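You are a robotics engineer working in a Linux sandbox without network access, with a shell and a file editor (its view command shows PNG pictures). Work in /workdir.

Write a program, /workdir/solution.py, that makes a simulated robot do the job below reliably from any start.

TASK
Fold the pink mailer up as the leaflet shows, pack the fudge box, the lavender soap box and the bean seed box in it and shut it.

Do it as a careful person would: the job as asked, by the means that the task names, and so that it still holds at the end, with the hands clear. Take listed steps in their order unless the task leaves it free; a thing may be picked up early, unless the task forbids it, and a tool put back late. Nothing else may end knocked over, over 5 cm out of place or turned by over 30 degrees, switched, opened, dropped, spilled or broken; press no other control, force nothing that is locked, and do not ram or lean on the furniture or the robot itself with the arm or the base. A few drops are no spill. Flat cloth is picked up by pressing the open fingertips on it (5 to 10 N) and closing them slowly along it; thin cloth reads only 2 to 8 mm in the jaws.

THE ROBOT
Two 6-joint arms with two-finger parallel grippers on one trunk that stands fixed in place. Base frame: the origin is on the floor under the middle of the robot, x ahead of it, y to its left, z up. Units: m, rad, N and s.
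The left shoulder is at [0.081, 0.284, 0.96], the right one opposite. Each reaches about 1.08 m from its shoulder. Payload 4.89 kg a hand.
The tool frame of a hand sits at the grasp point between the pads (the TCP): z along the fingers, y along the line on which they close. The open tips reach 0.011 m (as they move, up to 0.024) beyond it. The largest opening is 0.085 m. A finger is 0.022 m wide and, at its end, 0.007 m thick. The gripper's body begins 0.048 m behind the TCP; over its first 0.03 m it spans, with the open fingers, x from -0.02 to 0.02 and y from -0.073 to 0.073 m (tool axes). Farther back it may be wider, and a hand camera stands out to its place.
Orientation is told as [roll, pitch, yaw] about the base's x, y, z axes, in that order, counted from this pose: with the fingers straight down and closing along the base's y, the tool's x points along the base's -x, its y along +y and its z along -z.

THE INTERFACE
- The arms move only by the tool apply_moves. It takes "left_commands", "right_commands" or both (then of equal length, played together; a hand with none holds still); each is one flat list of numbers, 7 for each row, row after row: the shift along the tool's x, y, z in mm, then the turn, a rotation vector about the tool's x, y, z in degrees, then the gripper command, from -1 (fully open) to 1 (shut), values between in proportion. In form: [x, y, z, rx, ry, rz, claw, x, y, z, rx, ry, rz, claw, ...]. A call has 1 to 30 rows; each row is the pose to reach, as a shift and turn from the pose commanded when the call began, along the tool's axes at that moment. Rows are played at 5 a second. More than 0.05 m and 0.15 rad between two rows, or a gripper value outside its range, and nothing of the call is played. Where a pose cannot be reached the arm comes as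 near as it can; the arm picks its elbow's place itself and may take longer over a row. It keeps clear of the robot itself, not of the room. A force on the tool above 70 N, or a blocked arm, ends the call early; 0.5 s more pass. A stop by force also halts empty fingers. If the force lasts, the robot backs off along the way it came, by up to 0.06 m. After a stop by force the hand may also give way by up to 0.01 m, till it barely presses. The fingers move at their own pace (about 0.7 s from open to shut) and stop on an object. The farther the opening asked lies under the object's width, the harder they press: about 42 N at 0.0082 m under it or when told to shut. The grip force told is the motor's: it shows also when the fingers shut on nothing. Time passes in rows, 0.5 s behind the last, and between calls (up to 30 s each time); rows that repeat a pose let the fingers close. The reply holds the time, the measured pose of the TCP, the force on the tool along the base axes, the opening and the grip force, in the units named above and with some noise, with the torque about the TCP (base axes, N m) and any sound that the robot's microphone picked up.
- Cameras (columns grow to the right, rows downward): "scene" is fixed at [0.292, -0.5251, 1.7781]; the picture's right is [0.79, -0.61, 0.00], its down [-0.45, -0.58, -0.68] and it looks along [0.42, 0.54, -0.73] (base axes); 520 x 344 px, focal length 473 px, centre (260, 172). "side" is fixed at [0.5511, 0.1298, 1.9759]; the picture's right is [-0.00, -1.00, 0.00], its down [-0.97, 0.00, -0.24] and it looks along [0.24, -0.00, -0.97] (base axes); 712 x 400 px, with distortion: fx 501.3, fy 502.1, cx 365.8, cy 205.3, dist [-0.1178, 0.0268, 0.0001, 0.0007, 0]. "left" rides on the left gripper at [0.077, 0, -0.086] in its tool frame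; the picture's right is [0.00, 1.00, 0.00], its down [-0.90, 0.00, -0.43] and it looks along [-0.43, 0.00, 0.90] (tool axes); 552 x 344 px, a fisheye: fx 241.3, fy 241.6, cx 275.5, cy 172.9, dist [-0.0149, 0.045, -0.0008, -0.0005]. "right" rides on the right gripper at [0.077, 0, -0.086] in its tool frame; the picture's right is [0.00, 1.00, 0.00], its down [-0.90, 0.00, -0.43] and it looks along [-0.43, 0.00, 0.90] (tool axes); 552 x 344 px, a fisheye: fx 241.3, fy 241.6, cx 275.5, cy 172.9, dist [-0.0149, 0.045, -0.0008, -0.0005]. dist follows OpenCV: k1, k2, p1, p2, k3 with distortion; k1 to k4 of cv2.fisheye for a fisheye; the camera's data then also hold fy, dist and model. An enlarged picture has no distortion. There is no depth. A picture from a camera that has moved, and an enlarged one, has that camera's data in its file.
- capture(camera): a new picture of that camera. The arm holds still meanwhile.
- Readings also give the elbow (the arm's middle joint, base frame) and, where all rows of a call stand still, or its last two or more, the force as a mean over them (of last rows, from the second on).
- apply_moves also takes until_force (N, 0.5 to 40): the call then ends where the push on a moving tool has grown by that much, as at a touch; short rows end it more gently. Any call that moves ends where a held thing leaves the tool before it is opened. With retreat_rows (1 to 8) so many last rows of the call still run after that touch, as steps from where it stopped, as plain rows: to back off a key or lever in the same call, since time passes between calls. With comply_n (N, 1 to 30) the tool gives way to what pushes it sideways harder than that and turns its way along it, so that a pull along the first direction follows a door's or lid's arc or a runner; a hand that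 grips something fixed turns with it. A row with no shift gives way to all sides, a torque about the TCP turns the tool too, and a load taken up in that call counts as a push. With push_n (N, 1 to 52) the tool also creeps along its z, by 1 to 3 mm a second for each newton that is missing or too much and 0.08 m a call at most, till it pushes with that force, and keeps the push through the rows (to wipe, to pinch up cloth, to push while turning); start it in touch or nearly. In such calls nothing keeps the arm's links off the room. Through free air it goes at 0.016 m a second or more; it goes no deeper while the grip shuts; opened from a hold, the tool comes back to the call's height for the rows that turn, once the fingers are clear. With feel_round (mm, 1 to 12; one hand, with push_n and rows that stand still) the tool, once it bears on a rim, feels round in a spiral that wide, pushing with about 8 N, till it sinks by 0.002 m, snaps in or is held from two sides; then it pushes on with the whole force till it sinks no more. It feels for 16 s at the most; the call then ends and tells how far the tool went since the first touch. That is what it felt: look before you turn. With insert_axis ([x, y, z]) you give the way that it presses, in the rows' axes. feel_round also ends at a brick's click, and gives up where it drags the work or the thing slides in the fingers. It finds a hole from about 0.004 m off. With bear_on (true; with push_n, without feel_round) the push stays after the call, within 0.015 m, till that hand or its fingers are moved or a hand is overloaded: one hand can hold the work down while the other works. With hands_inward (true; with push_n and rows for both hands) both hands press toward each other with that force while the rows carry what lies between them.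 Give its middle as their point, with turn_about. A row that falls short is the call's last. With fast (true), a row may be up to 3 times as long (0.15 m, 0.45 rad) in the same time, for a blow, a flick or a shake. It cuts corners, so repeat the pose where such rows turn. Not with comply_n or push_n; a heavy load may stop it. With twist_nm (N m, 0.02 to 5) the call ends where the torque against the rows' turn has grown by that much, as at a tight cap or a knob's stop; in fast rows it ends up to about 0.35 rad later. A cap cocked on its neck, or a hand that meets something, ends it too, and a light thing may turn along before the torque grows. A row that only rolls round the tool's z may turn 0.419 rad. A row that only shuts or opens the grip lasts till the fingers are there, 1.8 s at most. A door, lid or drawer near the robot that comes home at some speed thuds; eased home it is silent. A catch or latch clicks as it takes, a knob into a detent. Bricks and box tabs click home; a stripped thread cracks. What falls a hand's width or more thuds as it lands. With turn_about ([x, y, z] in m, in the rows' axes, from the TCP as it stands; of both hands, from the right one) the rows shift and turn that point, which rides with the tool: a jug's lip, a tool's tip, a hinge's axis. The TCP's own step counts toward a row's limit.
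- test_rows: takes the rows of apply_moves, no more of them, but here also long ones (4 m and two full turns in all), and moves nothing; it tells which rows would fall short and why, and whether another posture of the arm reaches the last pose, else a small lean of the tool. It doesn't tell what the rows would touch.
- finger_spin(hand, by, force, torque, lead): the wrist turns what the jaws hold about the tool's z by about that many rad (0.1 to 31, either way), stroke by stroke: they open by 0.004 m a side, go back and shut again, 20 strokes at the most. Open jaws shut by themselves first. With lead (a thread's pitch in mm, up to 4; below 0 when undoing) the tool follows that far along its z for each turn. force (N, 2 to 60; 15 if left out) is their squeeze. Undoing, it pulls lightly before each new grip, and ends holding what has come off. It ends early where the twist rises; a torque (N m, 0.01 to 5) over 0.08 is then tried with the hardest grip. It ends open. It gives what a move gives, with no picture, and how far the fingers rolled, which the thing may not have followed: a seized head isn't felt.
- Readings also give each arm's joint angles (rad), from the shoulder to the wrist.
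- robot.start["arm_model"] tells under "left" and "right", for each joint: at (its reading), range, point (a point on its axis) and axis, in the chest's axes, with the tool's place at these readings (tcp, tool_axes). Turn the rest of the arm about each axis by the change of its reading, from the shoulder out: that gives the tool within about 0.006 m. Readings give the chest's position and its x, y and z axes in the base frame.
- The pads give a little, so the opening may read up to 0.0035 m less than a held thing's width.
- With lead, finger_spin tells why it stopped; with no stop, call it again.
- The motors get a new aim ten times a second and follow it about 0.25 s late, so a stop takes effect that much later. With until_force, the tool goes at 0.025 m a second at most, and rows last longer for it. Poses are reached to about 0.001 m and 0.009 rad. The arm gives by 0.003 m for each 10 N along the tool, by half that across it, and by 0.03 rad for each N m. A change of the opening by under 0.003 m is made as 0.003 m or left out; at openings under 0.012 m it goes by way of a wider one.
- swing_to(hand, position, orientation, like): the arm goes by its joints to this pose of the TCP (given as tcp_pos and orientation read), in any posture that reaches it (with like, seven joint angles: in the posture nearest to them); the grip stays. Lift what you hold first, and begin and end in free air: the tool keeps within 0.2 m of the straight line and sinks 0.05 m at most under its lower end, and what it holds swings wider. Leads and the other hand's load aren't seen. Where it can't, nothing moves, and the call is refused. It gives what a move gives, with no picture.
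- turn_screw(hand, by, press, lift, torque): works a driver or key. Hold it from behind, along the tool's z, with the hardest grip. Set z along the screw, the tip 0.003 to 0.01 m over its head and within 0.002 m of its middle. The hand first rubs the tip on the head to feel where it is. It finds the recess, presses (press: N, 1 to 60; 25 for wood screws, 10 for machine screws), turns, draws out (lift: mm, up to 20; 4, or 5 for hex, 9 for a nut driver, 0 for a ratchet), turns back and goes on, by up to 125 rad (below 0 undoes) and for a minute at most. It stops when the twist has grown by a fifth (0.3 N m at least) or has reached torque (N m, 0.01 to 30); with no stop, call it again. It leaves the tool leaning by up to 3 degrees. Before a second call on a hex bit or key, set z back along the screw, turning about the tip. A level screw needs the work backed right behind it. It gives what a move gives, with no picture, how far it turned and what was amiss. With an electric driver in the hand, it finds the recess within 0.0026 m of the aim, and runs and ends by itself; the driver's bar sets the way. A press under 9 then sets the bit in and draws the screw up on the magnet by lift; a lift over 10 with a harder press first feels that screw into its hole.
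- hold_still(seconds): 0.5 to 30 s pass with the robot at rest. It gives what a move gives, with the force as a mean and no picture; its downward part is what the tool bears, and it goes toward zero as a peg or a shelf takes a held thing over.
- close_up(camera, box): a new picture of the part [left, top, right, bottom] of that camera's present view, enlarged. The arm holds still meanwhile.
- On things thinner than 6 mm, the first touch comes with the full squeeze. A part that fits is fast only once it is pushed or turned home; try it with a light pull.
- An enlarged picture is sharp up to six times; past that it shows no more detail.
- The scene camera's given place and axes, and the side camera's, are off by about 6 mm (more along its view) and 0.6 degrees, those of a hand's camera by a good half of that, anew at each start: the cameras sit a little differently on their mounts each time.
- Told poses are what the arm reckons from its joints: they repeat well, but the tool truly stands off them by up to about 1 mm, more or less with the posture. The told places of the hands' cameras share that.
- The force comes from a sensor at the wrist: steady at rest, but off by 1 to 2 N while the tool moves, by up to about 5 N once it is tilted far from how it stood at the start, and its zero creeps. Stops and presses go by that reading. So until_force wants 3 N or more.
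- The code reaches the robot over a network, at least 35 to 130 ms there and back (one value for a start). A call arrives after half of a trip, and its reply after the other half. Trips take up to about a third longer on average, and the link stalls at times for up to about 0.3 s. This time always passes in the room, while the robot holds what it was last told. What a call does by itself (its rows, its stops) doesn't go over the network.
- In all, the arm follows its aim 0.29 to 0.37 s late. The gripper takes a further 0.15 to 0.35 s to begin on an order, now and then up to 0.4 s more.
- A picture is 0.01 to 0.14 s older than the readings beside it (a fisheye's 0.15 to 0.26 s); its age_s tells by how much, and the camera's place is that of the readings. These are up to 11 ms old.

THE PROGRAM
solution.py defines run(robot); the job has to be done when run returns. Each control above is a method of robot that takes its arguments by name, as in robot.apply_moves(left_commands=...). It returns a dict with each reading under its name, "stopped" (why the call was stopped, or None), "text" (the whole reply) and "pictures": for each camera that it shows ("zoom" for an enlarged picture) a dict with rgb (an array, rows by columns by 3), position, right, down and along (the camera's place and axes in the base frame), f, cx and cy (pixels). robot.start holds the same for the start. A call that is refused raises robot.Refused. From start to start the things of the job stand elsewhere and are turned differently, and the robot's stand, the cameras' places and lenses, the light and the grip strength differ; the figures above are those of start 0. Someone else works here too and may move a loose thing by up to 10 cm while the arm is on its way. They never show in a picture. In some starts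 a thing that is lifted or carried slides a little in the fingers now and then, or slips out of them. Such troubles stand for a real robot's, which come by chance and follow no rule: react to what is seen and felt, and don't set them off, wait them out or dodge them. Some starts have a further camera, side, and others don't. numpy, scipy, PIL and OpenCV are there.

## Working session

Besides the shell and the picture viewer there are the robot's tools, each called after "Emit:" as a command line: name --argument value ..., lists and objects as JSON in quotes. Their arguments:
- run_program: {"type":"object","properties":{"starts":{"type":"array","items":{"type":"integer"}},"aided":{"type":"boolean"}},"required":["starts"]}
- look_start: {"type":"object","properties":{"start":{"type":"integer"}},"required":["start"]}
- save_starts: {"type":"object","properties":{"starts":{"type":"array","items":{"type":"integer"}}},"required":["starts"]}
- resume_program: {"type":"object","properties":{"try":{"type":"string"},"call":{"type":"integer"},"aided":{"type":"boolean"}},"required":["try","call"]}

Start 0 reads:
time: 0.0
left_tcp_pos: [0.5649, 0.3621, 1.0754]
left_orientation: [0.0, 0.0, 0.0]
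left_contact_force: [0.0, 0.0, 0.0]
left_torque: [0.0, 0.0, 0.0]
left_opening: 0.0852
left_finger_force: 0.0
left_joint angles: [-0.152, 0.009, 0.0, 1.735, 1.745, 1.571, -0.152]
left_elbow: [0.0649, 0.4139, 1.3849]
right_tcp_pos: [0.4063, -0.5809, 0.9827]
right_orientation: [0.0, 0.0, 0.0]
right_contact_force: [0.0, 0.0, 0.0]
right_torque: [0.0, 0.0, 0.0]
right_opening: 0.0852
right_finger_force: 0.1
right_joint angles: [-0.792, -0.251, 0.0, 2.206, 1.955, 1.571, -0.792]
right_elbow: [-0.0089, -0.34, 1.3722]
chest position: [-0.0001, -0.0, 0.96]
chest axes: [[1.0, 0.0, 0.0], [0.0, 1.0, 0.0], [0.0, 0.0, 1.0]]
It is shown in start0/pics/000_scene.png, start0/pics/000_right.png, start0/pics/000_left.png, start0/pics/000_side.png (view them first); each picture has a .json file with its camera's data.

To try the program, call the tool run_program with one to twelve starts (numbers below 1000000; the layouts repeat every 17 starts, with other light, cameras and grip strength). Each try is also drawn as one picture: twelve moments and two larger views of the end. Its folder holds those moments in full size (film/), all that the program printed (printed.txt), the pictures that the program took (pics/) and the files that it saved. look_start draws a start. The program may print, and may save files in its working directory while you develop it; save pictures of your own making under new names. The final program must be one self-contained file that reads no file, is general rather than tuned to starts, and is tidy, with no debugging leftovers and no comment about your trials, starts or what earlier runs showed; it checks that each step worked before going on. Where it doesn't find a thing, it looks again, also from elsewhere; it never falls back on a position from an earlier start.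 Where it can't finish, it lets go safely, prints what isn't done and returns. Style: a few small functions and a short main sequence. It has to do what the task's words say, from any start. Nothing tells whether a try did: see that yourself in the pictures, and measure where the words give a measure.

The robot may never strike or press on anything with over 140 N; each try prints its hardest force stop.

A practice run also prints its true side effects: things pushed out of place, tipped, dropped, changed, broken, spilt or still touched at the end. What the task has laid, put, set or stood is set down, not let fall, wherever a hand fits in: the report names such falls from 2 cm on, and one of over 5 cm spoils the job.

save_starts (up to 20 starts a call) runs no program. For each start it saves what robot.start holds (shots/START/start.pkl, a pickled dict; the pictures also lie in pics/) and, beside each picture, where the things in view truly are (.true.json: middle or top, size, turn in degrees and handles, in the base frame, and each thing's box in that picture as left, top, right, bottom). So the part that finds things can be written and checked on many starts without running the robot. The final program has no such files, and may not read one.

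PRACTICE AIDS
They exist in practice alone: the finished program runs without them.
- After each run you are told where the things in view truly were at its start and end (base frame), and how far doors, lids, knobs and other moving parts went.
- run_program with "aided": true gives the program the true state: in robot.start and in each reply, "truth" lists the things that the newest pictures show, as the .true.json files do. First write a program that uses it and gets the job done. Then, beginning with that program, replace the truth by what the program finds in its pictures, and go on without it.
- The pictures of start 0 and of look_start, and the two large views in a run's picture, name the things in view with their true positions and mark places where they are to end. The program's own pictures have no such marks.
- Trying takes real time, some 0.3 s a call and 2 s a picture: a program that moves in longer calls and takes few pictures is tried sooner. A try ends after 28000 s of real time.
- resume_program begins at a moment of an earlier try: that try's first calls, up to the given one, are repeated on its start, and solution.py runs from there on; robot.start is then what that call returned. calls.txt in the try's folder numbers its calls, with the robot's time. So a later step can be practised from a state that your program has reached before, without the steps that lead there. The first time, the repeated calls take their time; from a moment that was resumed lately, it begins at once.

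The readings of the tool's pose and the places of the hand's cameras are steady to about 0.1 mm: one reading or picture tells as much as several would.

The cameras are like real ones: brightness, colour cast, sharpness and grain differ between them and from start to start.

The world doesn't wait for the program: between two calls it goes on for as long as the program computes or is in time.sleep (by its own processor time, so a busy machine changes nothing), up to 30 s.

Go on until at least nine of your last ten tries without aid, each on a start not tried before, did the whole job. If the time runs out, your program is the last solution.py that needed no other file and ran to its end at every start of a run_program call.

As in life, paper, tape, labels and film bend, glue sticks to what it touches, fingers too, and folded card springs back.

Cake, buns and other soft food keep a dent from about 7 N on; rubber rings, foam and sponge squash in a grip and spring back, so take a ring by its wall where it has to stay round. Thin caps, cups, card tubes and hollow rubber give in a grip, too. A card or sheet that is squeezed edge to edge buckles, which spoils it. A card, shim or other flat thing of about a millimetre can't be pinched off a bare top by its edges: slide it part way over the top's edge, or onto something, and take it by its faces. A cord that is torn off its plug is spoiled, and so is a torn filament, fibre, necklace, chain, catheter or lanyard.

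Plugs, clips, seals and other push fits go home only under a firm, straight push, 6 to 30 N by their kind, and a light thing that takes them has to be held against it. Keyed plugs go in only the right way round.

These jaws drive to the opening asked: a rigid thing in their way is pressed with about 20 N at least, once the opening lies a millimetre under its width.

```bash
cd /workdir; ls -laR . | head -50; cat start0/pics/*.json; nproc; free -g; python3 -V; pip list 2>/dev/null
```

```text
.:
total 16
drwxr-xr-x  4 agent agent 4096 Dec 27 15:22 .
drwxr-xr-x 22 root  root  4096 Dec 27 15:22 ..
drwxr-xr-x  2 agent agent 4096 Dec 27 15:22 pics
drwxr-xr-x  3 agent agent 4096 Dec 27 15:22 start0

./pics:
total 8
drwxr-xr-x 2 agent agent 4096 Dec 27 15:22 .
drwxr-xr-x 4 agent agent 4096 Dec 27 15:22 ..

./start0:
total 12
drwxr-xr-x 3 agent agent 4096 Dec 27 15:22 .
drwxr-xr-x 4 agent agent 4096 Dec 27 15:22 ..
drwxr-xr-x 2 agent agent 4096 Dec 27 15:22 pics

./start0/pics:
total 1220
drwxr-xr-x 2 agent agent   4096 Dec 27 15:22 .
drwxr-xr-x 3 agent agent   4096 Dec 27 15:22 ..
-rw-r--r-- 1 agent agent    274 Jan  1  1970 000_left.json
-rw-r--r-- 1 agent agent 242023 Jan  1  1970 000_left.png
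-rw-r--r-- 1 agent agent    274 Jan  1  1970 000_right.json
-rw-r--r-- 1 agent agent 221022 Jan  1  1970 000_right.png
-rw-r--r-- 1 agent agent    198 Jan  1  1970 000_scene.json
-rw-r--r-- 1 agent agent 326168 Jan  1  1970 000_scene.png
-rw-r--r-- 1 agent agent    274 Jan  1  1970 000_side.json
-rw-r--r-- 1 agent agent 427311 Jan  1  1970 000_side.png
{"position": [0.4885, 0.3628, 1.1617], "right": [0.0011, 1.0, -0.0007], "down": [0.9026, -0.0007, 0.4304], "along": [0.4304, -0.0012, -0.9026], "f": 241.3, "cx": 275.5, "cy": 172.9, "fy": 241.6, "dist": [-0.0149, 0.045, -0.0008, -0.0005], "model": "fisheye", "age_s": 0.233}{"position": [0.3293, -0.5805, 1.0689], "right": [0.0008, 1.0, -0.001], "down": [0.9026, -0.0004, 0.4303], "along": [0.4303, -0.0013, -0.9026], "f": 241.3, "cx": 275.5, "cy": 172.9, "fy": 241.6, "dist": [-0.0149, 0.045, -0.0008, -0.0005], "model": "fisheye", "age_s": 0.218}{"position": [0.292, -0.5251, 1.7781], "right": [0.7902, -0.6128, 0.0], "down": [-0.4496, -0.5798, -0.6795], "along": [0.4164, 0.5369, -0.7337], "f": 472.6, "cx": 260.0, "cy": 172.0, "age_s": 0.021}{"position": [0.5511, 0.1298, 1.9759], "right": [-0.0047, -1.0, 0.0], "down": [-0.9707, 0.0046, -0.2403], "along": [0.2403, -0.0011, -0.9707], "f": 501.3, "cx": 365.8, "cy": 205.3, "fy": 502.1, "dist": [-0.1178, 0.0268, 0.0001, 0.0007, 0], "model": "radial", "age_s": 0.023}2
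               total        used        free      shared  buff/cache   available
Mem:               3           0           3           0           0           3
Swap:              0           0           0
Python 3.13.15
```

View /workdir/start0/pics/000_scene.png

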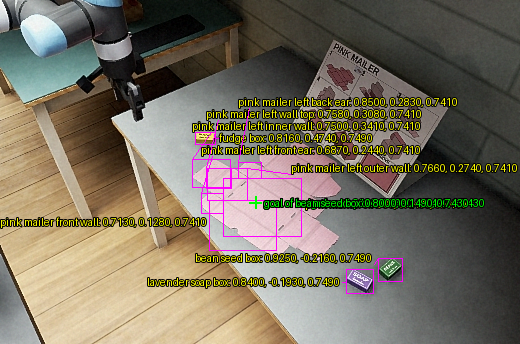

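View /workdir/start0/pics/000_side.png

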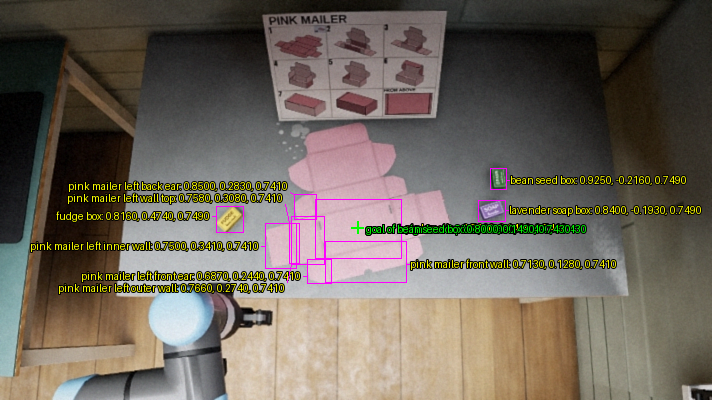

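View /workdir/start0/pics/000_left.png

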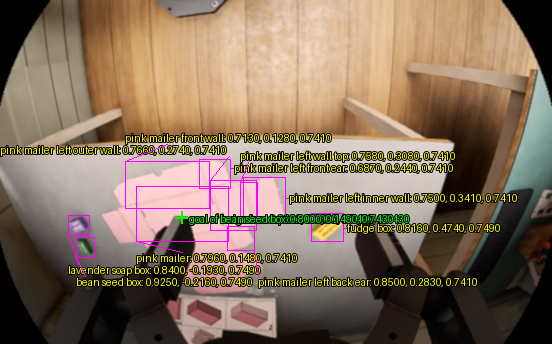

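View /workdir/start0/pics/000_right.png

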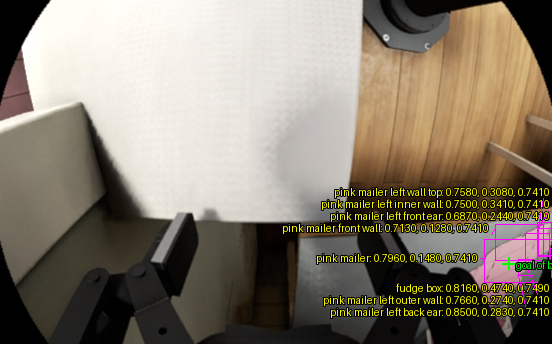

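Emit:
save_starts --starts '[0,1,2,3,4,5,6,7,8,9,10,11,12,13,14,15,16]'

```text
shots/0: start.pkl, pics/000_scene.true.json, pics/000_right.true.json, pics/000_left.true.json, pics/000_side.true.json
shots/1: start.pkl, pics/000_scene.true.json, pics/000_right.true.json, pics/000_left.true.json, pics/000_side.true.json
shots/2: start.pkl, pics/000_scene.true.json, pics/000_right.true.json, pics/000_left.true.json, pics/000_side.true.json
shots/3: start.pkl, pics/000_scene.true.json, pics/000_right.true.json, pics/000_left.true.json, pics/000_side.true.json
shots/4: start.pkl, pics/000_scene.true.json, pics/000_right.true.json, pics/000_left.true.json, pics/000_side.true.json
shots/5: start.pkl, pics/000_scene.true.json, pics/000_right.true.json, pics/000_left.true.json, pics/000_side.true.json
shots/6: start.pkl, pics/000_scene.true.json, pics/000_right.true.json, pics/000_left.true.json, pics/000_side.true.json
shots/7: start.pkl, pics/000_scene.true.json, pics/000_right.true.json, pics/000_left.true.json, pics/000_side.true.json
shots/8: start.pkl, pics/000_scene.true.json, pics/000_right.true.json, pics/000_left.true.json, pics/000_side.true.json
shots/9: start.pkl, pics/000_scene.true.json, pics/000_right.true.json, pics/000_left.true.json, pics/000_side.true.json
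shots/10: start.pkl, pics/000_scene.true.json, pics/000_right.true.json, pics/000_left.true.json, pics/000_side.true.json
shots/11: start.pkl, pics/000_scene.true.json, pics/000_right.true.json, pics/000_left.true.json, pics/000_side.true.json
shots/12: start.pkl, pics/000_scene.true.json, pics/000_right.true.json, pics/000_left.true.json, pics/000_side.true.json
shots/13: start.pkl, pics/000_scene.true.json, pics/000_right.true.json, pics/000_left.true.json, pics/000_side.true.json
shots/14: start.pkl, pics/000_scene.true.json, pics/000_right.true.json, pics/000_left.true.json, pics/000_side.true.json
shots/15: start.pkl, pics/000_scene.true.json, pics/000_right.true.json, pics/000_left.true.json, pics/000_side.true.json
shots/16: start.pkl, pics/000_scene.true.json, pics/000_right.true.json, pics/000_left.true.json, pics/000_side.true.json
```

```bash
cd /workdir; ls -R shots | head -40; cat shots/0/pics/*side.true.json; python3 -c "import numpy, scipy, cv2, PIL; print(numpy.__version__, scipy.__version__, cv2.__version__, PIL.__version__)"; python3 -c "import mujoco"; python3 -c "import matplotlib"; which gcc g++
```

```text
shots:
0
1
10
11
12
13
14
15
16
2
3
4
5
6
7
8
9

shots/0:
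pics
start.pkl

shots/0/pics:
000_left.json
000_left.png
000_left.true.json
000_right.json
000_right.png
000_right.true.json
000_scene.json
000_scene.png
000_scene.true.json
000_side.json
000_side.png
000_side.true.json

shots/1:
pics
start.pkl
{"time_s": 0.0, "things": [{"name": "pink mailer", "centre": [0.796, 0.148, 0.741], "size": [0.196, 0.108, 0.003], "yaw": -77.0, "tilt": 0, "foot_top_z": [0.74, 0.743], "box": [315, 199, 401, 258]}, {"name": "fudge box", "centre": [0.816, 0.474, 0.749], "size": [0.06, 0.034, 0.018], "yaw": -41.0, "tilt": 0, "foot_top_z": [0.74, 0.758], "box": [216, 206, 243, 232]}, {"name": "pink mailer inside", "top": [0.8, 0.149, 0.743], "size": [0.152, 0.081], "yaw": -77.0}, {"name": "lavender soap box", "centre": [0.84, -0.193, 0.749], "size": [0.056, 0.034, 0.018], "yaw": -71.0, "tilt": 0, "foot_top_z": [0.74, 0.758], "box": [478, 200, 505, 221]}, {"name": "bean seed box", "centre": [0.925, -0.216, 0.749], "size": [0.052, 0.032, 0.018], "yaw": 3.0, "tilt": 0, "foot_top_z": [0.74, 0.758], "box": [490, 168, 506, 189]}, {"name": "pink mailer left front ear", "centre": [0.687, 0.244, 0.741], "handles": [[0.686, 0.263, 0.741]], "moves": "turns", "axis": [0.97, 0.23, 0.0], "pivot": [0.69, 0.22, 0.741], "now": -0.0, "shut_open": [90.0, 0.0], "box": [307, 259, 331, 283]}, {"name": "pink mailer left inner wall", "centre": [0.75, 0.341, 0.741], "handles": [[0.745, 0.364, 0.741]], "moves": "turns", "axis": [0.97, 0.23, 0.0], "pivot": [0.757, 0.311, 0.741], "now": 0.0, "shut_open": [90.0, 0.0], "box": [265, 223, 296, 268]}, {"name": "pink mailer left wall top", "centre": [0.758, 0.308, 0.741], "moves": "turns", "axis": [0.97, 0.23, 0.0], "pivot": [0.759, 0.305, 0.741], "now": 0.0, "shut_open": [90.0, 0.0], "box": [289, 223, 299, 263]}, {"name": "pink mailer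 left outer wall", "centre": [0.766, 0.274, 0.741], "moves": "turns", "axis": [0.97, 0.23, 0.0], "pivot": [0.773, 0.243, 0.741], "now": -0.0, "shut_open": [90.0, 0.0], "box": [291, 216, 324, 264]}, {"name": "pink mailer front wall", "centre": [0.713, 0.128, 0.741], "moves": "turns", "axis": [-0.23, 0.97, 0.0], "pivot": [0.743, 0.135, 0.741], "now": 0.0, "shut_open": [90.0, 0.0], "box": [325, 241, 406, 282]}, {"name": "pink mailer left back ear", "centre": [0.85, 0.283, 0.741], "handles": [[0.842, 0.299, 0.741]], "moves": "turns", "axis": [0.97, 0.23, 0.0], "pivot": [0.858, 0.26, 0.741], "now": 0.0, "shut_open": [90.0, 0.0], "box": [294, 194, 316, 219]}]}2.3.5 1.16.1 4.12.0 12.3.0Traceback (most recent call last):
  File "<string>", line 1, in <module>
    import matplotlib
ModuleNotFoundError: No module named 'matplotlib'
which: no gcc in (/usr/local/sbin:/usr/local/bin:/usr/sbin:/usr/bin:/sbin:/bin)
which: no g++ in (/usr/local/sbin:/usr/local/bin:/usr/sbin:/usr/bin:/sbin:/bin)
```

```bash
cd /workdir; python3 -c "import mujoco; print(mujoco.__version__)"; python3 - <<'E'
import pickle, json
s=pickle.load(open('shots/0/start.pkl','rb'))
for k,v in s.items():
    if k=='pictures':
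        for c,p in v.items(): print(c,{a:(b.shape if hasattr(b,'shape') and a=='rgb' else b) for a,b in p.items()})
    else: print(k,v)
for i in range(17):
    import glob
    seen={}
    for f in glob.glob(f'shots/{i}/pics/*.true.json'):
        for t in json.load(open(f))['things']:
            seen[t['name']]=t
    print(i)
    for n,t in seen.items():
        if 'moves' not in t: print('   ',n,t.get('centre',t.get('top')),t['size'],t['yaw'])
    print('   ',[n for n,t in seen.items() if 'moves' in t])
E
```

```text
3.10.0
stopped None
text time: 0.0
left_tcp_pos: [0.5649, 0.3621, 1.0754]
left_orientation: [0.0, 0.0, 0.0]
left_contact_force: [0.0, 0.0, 0.0]
left_torque: [0.0, 0.0, 0.0]
left_opening: 0.0852
left_finger_force: 0.0
left_joint angles: [-0.152, 0.009, 0.0, 1.735, 1.745, 1.571, -0.152]
left_elbow: [0.0649, 0.4139, 1.3849]
right_tcp_pos: [0.4063, -0.5809, 0.9827]
right_orientation: [0.0, 0.0, 0.0]
right_contact_force: [0.0, 0.0, 0.0]
right_torque: [0.0, 0.0, 0.0]
right_opening: 0.0852
right_finger_force: 0.1
right_joint angles: [-0.792, -0.251, 0.0, 2.206, 1.955, 1.571, -0.792]
right_elbow: [-0.0089, -0.34, 1.3722]
chest position: [-0.0001, -0.0, 0.96]
chest axes: [[1.0, 0.0, 0.0], [0.0, 1.0, 0.0], [0.0, 0.0, 1.0]]
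time 0.0
left_tcp_pos [0.5649, 0.3621, 1.0754]
left_orientation [0.0, 0.0, 0.0]
left_contact_force [0.0, 0.0, 0.0]
left_torque [0.0, 0.0, 0.0]
left_opening 0.0852
left_finger_force 0.0
left_joint angles [-0.152, 0.009, 0.0, 1.735, 1.745, 1.571, -0.152]
left_elbow [0.0649, 0.4139, 1.3849]
right_tcp_pos [0.4063, -0.5809, 0.9827]
right_orientation [0.0, 0.0, 0.0]
right_contact_force [0.0, 0.0, 0.0]
right_torque [0.0, 0.0, 0.0]
right_opening 0.0852
right_finger_force 0.1
right_joint angles [-0.792, -0.251, 0.0, 2.206, 1.955, 1.571, -0.792]
right_elbow [-0.0089, -0.34, 1.3722]
chest position [-0.0001, -0.0, 0.96]
chest axes [[1.0, 0.0, 0.0], [0.0, 1.0, 0.0], [0.0, 0.0, 1.0]]
scene {'position': array([ 0.292 , -0.5251,  1.7781]), 'right': array([ 0.7902, -0.6128,  0.    ]), 'down': array([-0.4496, -0.5798, -0.6795]), 'along': array([ 0.4164,  0.5369, -0.7337]), 'f': 472.6, 'cx': 260.0, 'cy': 172.0, 'age_s': 0.021, 'rgb': (344, 520, 3)}
right {'position': array([ 0.3293, -0.5805,  1.0689]), 'right': array([ 8.e-04,  1.e+00, -1.e-03]), 'down': array([ 9.026e-01, -4.000e-04,  4.303e-01]), 'along': array([ 0.4303, -0.0013, -0.9026]), 'f': 241.3, 'cx': 275.5, 'cy': 172.9, 'fy': 241.6, 'dist': array([-0.0149,  0.045 , -0.0008, -0.0005]), 'model': 'fisheye', 'age_s': 0.218, 'rgb': (344, 552, 3)}
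left {'position': array([0.4885, 0.3628, 1.1617]), 'right': array([ 1.1e-03,  1.0e+00, -7.0e-04]), 'down': array([ 9.026e-01, -7.000e-04,  4.304e-01]), 'along': array([ 0.4304, -0.0012, -0.9026]), 'f': 241.3, 'cx': 275.5, 'cy': 172.9, 'fy': 241.6, 'dist': array([-0.0149,  0.045 , -0.0008, -0.0005]), 'model': 'fisheye', 'age_s': 0.233, 'rgb': (344, 552, 3)}
side {'position': array([0.5511, 0.1298, 1.9759]), 'right': array([-0.0047, -1.    ,  0.    ]), 'down': array([-0.9707,  0.0046, -0.2403]), 'along': array([ 0.2403, -0.0011, -0.9707]), 'f': 501.3, 'cx': 365.8, 'cy': 205.3, 'fy': 502.1, 'dist': array([-1.178e-01,  2.680e-02,  1.000e-04,  7.000e-04,  0.000e+00]), 'model': 'radial', 'age_s': 0.023, 'rgb': (400, 712, 3)}
arm_model {'left': {'at': [-0.15254, 0.00925, 0.0, 1.73503, 1.74498, 1.57097, -0.15272], 'range': [[-2.96706, 2.96706], [-1.65806, 1.95477], [0.0, 0.0], [0.03491, 2.86234], [-1.15192, 4.76475], [-2.96706, 2.96706], [-3.05433, 3.05433]], 'point': [[0.06, 0.42, 0.0], [0.081, 0.2836, 0.0], [0.081, 0.2836, 0.0], [0.065, 0.4137, 0.425], [0.4466, 0.4724, 0.3573], [0.4659, 0.3468, 0.3573], [0.5648, 0.362, 0.2573]], 'axis': [[0.0, 0.0, -1.0], [-0.152, 0.9884, 0.0], [0.0, 0.0, 0.0], [-0.152, 0.9884, 0.0], [0.152, -0.9884, 0.0], [0.9884, 0.152, 0.0005], [-0.0005, -0.0002, 1.0]], 'slides': [False, False, False, False, False, False, False], 'tcp': [0.5649, 0.3621, 0.1153], 'tool_axes': [[-1.0, 0.0001, -0.0005], [0.0001, 1.0, 0.0002], [0.0005, 0.0002, -1.0]]}, 'right': {'at': [-0.79325, -0.2515, 0.0, 2.20627, 1.95494, 1.5708, -0.79308], 'range': [[-2.96706, 2.96706], [-1.65806, 1.95477], [0.0, 0.0], [0.03491, 2.86234], [-1.15192, 4.76475], [-2.96706, 2.96706], [-3.05433, 3.05433]], 'point': [[0.06, -0.42, 0.0], [0.1583, -0.3232, 0.0], [0.1583, -0.3232, 0.0], [-0.0092,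 -0.3397, 0.4116], [0.2458, -0.5987, 0.2648], [0.3363, -0.5096, 0.2648], [0.4065, -0.5809, 0.1648]], 'axis': [[0.0, 0.0, 1.0], [0.7126, 0.7016, 0.0], [0.0, 0.0, 0.0], [0.7126, 0.7016, 0.0], [-0.7126, -0.7016, 0.0], [-0.7016, 0.7126, -0.0002], [0.0001, -0.0002, -1.0]], 'slides': [False, False, False, False, False, False, False], 'tcp': [0.4065, -0.5809, 0.0228], 'tool_axes': [[-1.0, 0.0, -0.0001], [0.0, 1.0, -0.0002], [0.0001, -0.0002, -1.0]]}}
0
    pink mailer [0.796, 0.148, 0.741] [0.196, 0.108, 0.003] -77.0
    fudge box [0.816, 0.474, 0.749] [0.06, 0.034, 0.018] -41.0
    pink mailer inside [0.8, 0.149, 0.743] [0.152, 0.081] -77.0
    lavender soap box [0.84, -0.193, 0.749] [0.056, 0.034, 0.018] -71.0
    bean seed box [0.925, -0.216, 0.749] [0.052, 0.032, 0.018] 3.0
    ['pink mailer left front ear', 'pink mailer left inner wall', 'pink mailer left wall top', 'pink mailer left outer wall', 'pink mailer front wall', 'pink mailer left back ear']
1
    pink mailer [0.789, 0.048, 0.741] [0.196, 0.108, 0.003] -12.0
    fudge box [0.64, 0.233, 0.749] [0.06, 0.034, 0.018] 59.0
    pink mailer inside [0.79, 0.052, 0.743] [0.152, 0.081] -12.0
    lavender soap box [0.636, -0.174, 0.749] [0.056, 0.034, 0.018] 110.0
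    bean seed box [0.854, -0.325, 0.749] [0.052, 0.032, 0.018] -14.0
    ['pink mailer left inner wall', 'pink mailer left wall top', 'pink mailer left back ear', 'pink mailer left outer wall', 'pink mailer left lid wing', 'pink mailer left front ear', 'pink mailer back wall', 'pink mailer lid', 'pink mailer front wall', 'pink mailer tuck flap']
2
    pink mailer [0.802, 0.104, 0.741] [0.196, 0.108, 0.003] 43.0
    fudge box [0.764, 0.496, 0.749] [0.06, 0.034, 0.018] 164.0
    pink mailer inside [0.799, 0.107, 0.743] [0.152, 0.081] 43.0
    lavender soap box [0.893, -0.162, 0.749] [0.056, 0.034, 0.018] 142.0
    bean seed box [0.885, -0.088, 0.749] [0.052, 0.032, 0.018] 5.0
    ['pink mailer tuck flap', 'pink mailer right lid wing', 'pink mailer lid', 'pink mailer right back ear', 'pink mailer back wall', 'pink mailer left lid wing', 'pink mailer left inner wall', 'pink mailer left front ear', 'pink mailer left wall top', 'pink mailer left back ear', 'pink mailer left outer wall']
3
    pink mailer [0.796, 0.007, 0.741] [0.196, 0.108, 0.003] 83.0
    fudge box [0.794, 0.326, 0.749] [0.06, 0.034, 0.018] -117.0
    pink mailer inside [0.792, 0.008, 0.743] [0.152, 0.081] 83.0
    lavender soap box [0.971, -0.239, 0.749] [0.056, 0.034, 0.018] -95.0
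    bean seed box [0.724, -0.289, 0.749] [0.052, 0.032, 0.018] 96.0
    ['pink mailer left inner wall', 'pink mailer left back ear', 'pink mailer left wall top', 'pink mailer left lid wing', 'pink mailer left outer wall', 'pink mailer right lid wing', 'pink mailer tuck flap', 'pink mailer lid', 'pink mailer left front ear', 'pink mailer right back ear', 'pink mailer back wall']
4
    pink mailer [0.726, 0.084, 0.741] [0.196, 0.108, 0.003] -127.0
    fudge box [0.909, 0.363, 0.749] [0.06, 0.034, 0.018] -40.0
    pink mailer inside [0.729, 0.081, 0.743] [0.152, 0.081] -127.0
    lavender soap box [0.793, -0.363, 0.749] [0.056, 0.034, 0.018] 120.0
    bean seed box [0.803, -0.252, 0.749] [0.052, 0.032, 0.018] 175.0
    ['pink mailer right inner wall', 'pink mailer right wall top', 'pink mailer right outer wall', 'pink mailer left front ear', 'pink mailer right back ear', 'pink mailer front wall', 'pink mailer right lid wing', 'pink mailer right front ear', 'pink mailer left outer wall', 'pink mailer left wall top', 'pink mailer left inner wall']
5
    pink mailer [0.744, -0.07, 0.741] [0.196, 0.108, 0.003] -80.0
    fudge box [0.905, 0.176, 0.749] [0.06, 0.034, 0.018] -52.0
    pink mailer inside [0.748, -0.07, 0.743] [0.152, 0.081] -80.0
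    lavender soap box [0.916, -0.317, 0.749] [0.056, 0.034, 0.018] 104.0
    bean seed box [0.971, -0.228, 0.749] [0.052, 0.032, 0.018] -163.0
    ['pink mailer left front ear', 'pink mailer left inner wall', 'pink mailer left wall top', 'pink mailer left outer wall', 'pink mailer right front ear', 'pink mailer front wall', 'pink mailer right inner wall', 'pink mailer left back ear', 'pink mailer right wall top', 'pink mailer right outer wall', 'pink mailer back wall']
6
    pink mailer [0.703, 0.12, 0.741] [0.196, 0.108, 0.003] -73.0
    fudge box [0.811, 0.396, 0.749] [0.06, 0.034, 0.018] -71.0
    pink mailer inside [0.706, 0.121, 0.743] [0.152, 0.081] -73.0
    lavender soap box [0.755, -0.171, 0.749] [0.056, 0.034, 0.018] -41.0
    bean seed box [0.924, -0.137, 0.749] [0.052, 0.032, 0.018] -178.0
    ['pink mailer left front ear', 'pink mailer left wall top', 'pink mailer left inner wall', 'pink mailer left outer wall', 'pink mailer front wall', 'pink mailer right inner wall', 'pink mailer right wall top', 'pink mailer left back ear', 'pink mailer right front ear', 'pink mailer right outer wall', 'pink mailer back wall']
7
    pink mailer [0.702, -0.12, 0.741] [0.196, 0.108, 0.003] -119.0
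    fudge box [0.68, 0.258, 0.749] [0.06, 0.034, 0.018] -27.0
    pink mailer inside [0.705, -0.122, 0.743] [0.152, 0.081] -119.0
    lavender soap box [0.751, -0.429, 0.749] [0.056, 0.034, 0.018] 153.0
    bean seed box [0.866, -0.416, 0.749] [0.052, 0.032, 0.018] 71.0
    ['pink mailer right inner wall', 'pink mailer right wall top', 'pink mailer right outer wall', 'pink mailer right front ear', 'pink mailer left front ear', 'pink mailer right back ear', 'pink mailer left wall top', 'pink mailer left inner wall', 'pink mailer left outer wall', 'pink mailer front wall', 'pink mailer right lid wing']
8
    pink mailer [0.778, -0.01, 0.741] [0.196, 0.108, 0.003] 137.0
    fudge box [0.734, 0.336, 0.749] [0.06, 0.034, 0.018] 85.0
    pink mailer inside [0.775, -0.013, 0.743] [0.152, 0.081] 137.0
    lavender soap box [0.728, -0.367, 0.749] [0.056, 0.034, 0.018] 162.0
    bean seed box [0.975, -0.235, 0.749] [0.052, 0.032, 0.018] -51.0
    ['pink mailer right inner wall', 'pink mailer left lid wing', 'pink mailer right wall top', 'pink mailer tuck flap', 'pink mailer right outer wall', 'pink mailer right back ear', 'pink mailer lid', 'pink mailer right front ear', 'pink mailer left back ear', 'pink mailer right lid wing', 'pink mailer back wall']
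9
    pink mailer [0.746, -0.017, 0.741] [0.196, 0.108, 0.003] -111.0
    fudge box [0.798, 0.297, 0.749] [0.06, 0.034, 0.018] 103.0
    pink mailer inside [0.749, -0.018, 0.743] [0.152, 0.081] -111.0
    lavender soap box [0.878, -0.399, 0.749] [0.056, 0.034, 0.018] -107.0
    bean seed box [0.7, -0.398, 0.749] [0.052, 0.032, 0.018] -130.0
    ['pink mailer left front ear', 'pink mailer front wall', 'pink mailer right inner wall', 'pink mailer right front ear', 'pink mailer left outer wall', 'pink mailer left wall top', 'pink mailer right wall top', 'pink mailer left inner wall', 'pink mailer right back ear', 'pink mailer right outer wall', 'pink mailer right lid wing']
10
    pink mailer [0.731, 0.028, 0.741] [0.196, 0.108, 0.003] -87.0
    fudge box [0.695, 0.374, 0.749] [0.06, 0.034, 0.018] 166.0
    pink mailer inside [0.735, 0.028, 0.743] [0.152, 0.081] -87.0
    lavender soap box [0.653, -0.233, 0.749] [0.056, 0.034, 0.018] 126.0
    bean seed box [0.785, -0.421, 0.749] [0.052, 0.032, 0.018] -78.0
    ['pink mailer left inner wall', 'pink mailer left front ear', 'pink mailer left wall top', 'pink mailer left outer wall', 'pink mailer left back ear', 'pink mailer front wall', 'pink mailer right inner wall', 'pink mailer right front ear', 'pink mailer right wall top', 'pink mailer right outer wall', 'pink mailer back wall']
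11
    pink mailer [0.739, 0.022, 0.741] [0.196, 0.108, 0.003] -108.0
    fudge box [0.779, 0.408, 0.749] [0.06, 0.034, 0.018] -71.0
    pink mailer inside [0.743, 0.021, 0.743] [0.152, 0.081] -108.0
    lavender soap box [0.827, -0.311, 0.749] [0.056, 0.034, 0.018] -146.0
    bean seed box [0.812, -0.197, 0.749] [0.052, 0.032, 0.018] 85.0
    ['pink mailer right inner wall', 'pink mailer right wall top', 'pink mailer right front ear', 'pink mailer right outer wall', 'pink mailer left front ear', 'pink mailer right back ear', 'pink mailer left wall top', 'pink mailer left inner wall', 'pink mailer left outer wall', 'pink mailer front wall', 'pink mailer right lid wing']
12
    pink mailer [0.754, -0.017, 0.741] [0.196, 0.108, 0.003] -103.0
    fudge box [0.946, 0.263, 0.749] [0.06, 0.034, 0.018] -136.0
    pink mailer inside [0.758, -0.018, 0.743] [0.152, 0.081] -103.0
    lavender soap box [0.959, -0.273, 0.749] [0.056, 0.034, 0.018] -30.0
    bean seed box [0.711, -0.418, 0.749] [0.052, 0.032, 0.018] 158.0
    ['pink mailer left front ear', 'pink mailer front wall', 'pink mailer right inner wall', 'pink mailer left wall top', 'pink mailer left outer wall', 'pink mailer left inner wall', 'pink mailer right wall top', 'pink mailer right front ear', 'pink mailer right outer wall']
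13
    pink mailer [0.799, -0.073, 0.741] [0.196, 0.108, 0.003] 41.0
    fudge box [0.736, 0.404, 0.749] [0.06, 0.034, 0.018] 42.0
    pink mailer inside [0.797, -0.07, 0.743] [0.152, 0.081] 41.0
    lavender soap box [0.765, -0.294, 0.749] [0.056, 0.034, 0.018] -21.0
    bean seed box [0.985, -0.315, 0.749] [0.052, 0.032, 0.018] 162.0
    ['pink mailer right lid wing', 'pink mailer tuck flap', 'pink mailer left inner wall', 'pink mailer left front ear', 'pink mailer left wall top', 'pink mailer left outer wall', 'pink mailer lid', 'pink mailer right back ear', 'pink mailer left back ear', 'pink mailer back wall', 'pink mailer front wall']
14
    pink mailer [0.746, -0.151, 0.741] [0.196, 0.108, 0.003] -86.0
    fudge box [0.852, 0.16, 0.749] [0.06, 0.034, 0.018] -26.0
    pink mailer inside [0.75, -0.151, 0.743] [0.152, 0.081] -86.0
    lavender soap box [0.858, -0.377, 0.749] [0.056, 0.034, 0.018] -63.0
    bean seed box [0.782, -0.487, 0.749] [0.052, 0.032, 0.018] 134.0
    ['pink mailer right front ear', 'pink mailer left inner wall', 'pink mailer right inner wall', 'pink mailer right wall top', 'pink mailer left wall top', 'pink mailer right outer wall', 'pink mailer left outer wall', 'pink mailer left front ear', 'pink mailer front wall', 'pink mailer left back ear', 'pink mailer right back ear']
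15
    pink mailer [0.819, 0.108, 0.741] [0.196, 0.108, 0.003] 132.0
    fudge box [0.748, 0.436, 0.749] [0.06, 0.034, 0.018] -19.0
    pink mailer inside [0.816, 0.105, 0.743] [0.152, 0.081] 132.0
    lavender soap box [0.81, -0.222, 0.749] [0.056, 0.034, 0.018] 138.0
    bean seed box [0.686, -0.264, 0.749] [0.052, 0.032, 0.018] 63.0
    ['pink mailer right inner wall', 'pink mailer right wall top', 'pink mailer right back ear', 'pink mailer left lid wing', 'pink mailer right outer wall', 'pink mailer right lid wing', 'pink mailer tuck flap', 'pink mailer lid', 'pink mailer right front ear', 'pink mailer left back ear', 'pink mailer back wall']
16
    pink mailer [0.733, 0.081, 0.741] [0.196, 0.108, 0.003] -64.0
    fudge box [0.755, 0.32, 0.749] [0.06, 0.034, 0.018] 178.0
    pink mailer inside [0.737, 0.083, 0.743] [0.152, 0.081] -64.0
    lavender soap box [0.754, -0.166, 0.749] [0.056, 0.034, 0.018] 94.0
    bean seed box [0.852, -0.25, 0.749] [0.052, 0.032, 0.018] -155.0
    ['pink mailer left front ear', 'pink mailer left inner wall', 'pink mailer left wall top', 'pink mailer left outer wall', 'pink mailer left back ear', 'pink mailer front wall', 'pink mailer right front ear', 'pink mailer back wall', 'pink mailer right inner wall', 'pink mailer left lid wing', 'pink mailer right wall top']
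```

```bash
cd /workdir; mkdir -p my; python3 - <<'E'
import pickle, cv2, numpy as np
for name,rng in (('a',range(0,6)),('b',range(6,12)),('c',range(12,17))):
    rows=[]
    for i in rng:
        s=pickle.load(open(f'shots/{i}/start.pkl','rb'))
        P=s['pictures']
        ims=[]
        for c in ('scene','side'):
            if c in P:
                im=P[c]['rgb']; im=cv2.resize(im,(int(im.shape[1]*344/im.shape[0]),344))
            else: im=np.zeros((344,612,3),np.uint8)
            ims.append(im)
        im=np.hstack(ims); out=np.zeros((344,1140,3),np.uint8); out[:,:im.shape[1]]=im[:,:1140]
        cv2.putText(out,str(i),(5,25),0,1,(255,255,0),2)
        rows.append(out)
    while len(rows)<6: rows.append(np.zeros_like(rows[0]))
    cv2.imwrite(f'my/ov_{name}.png',np.hstack([np.vstack(rows[:3]),np.vstack(rows[3:])])[:,:,::-1])
E
```

```text
(no output)
```

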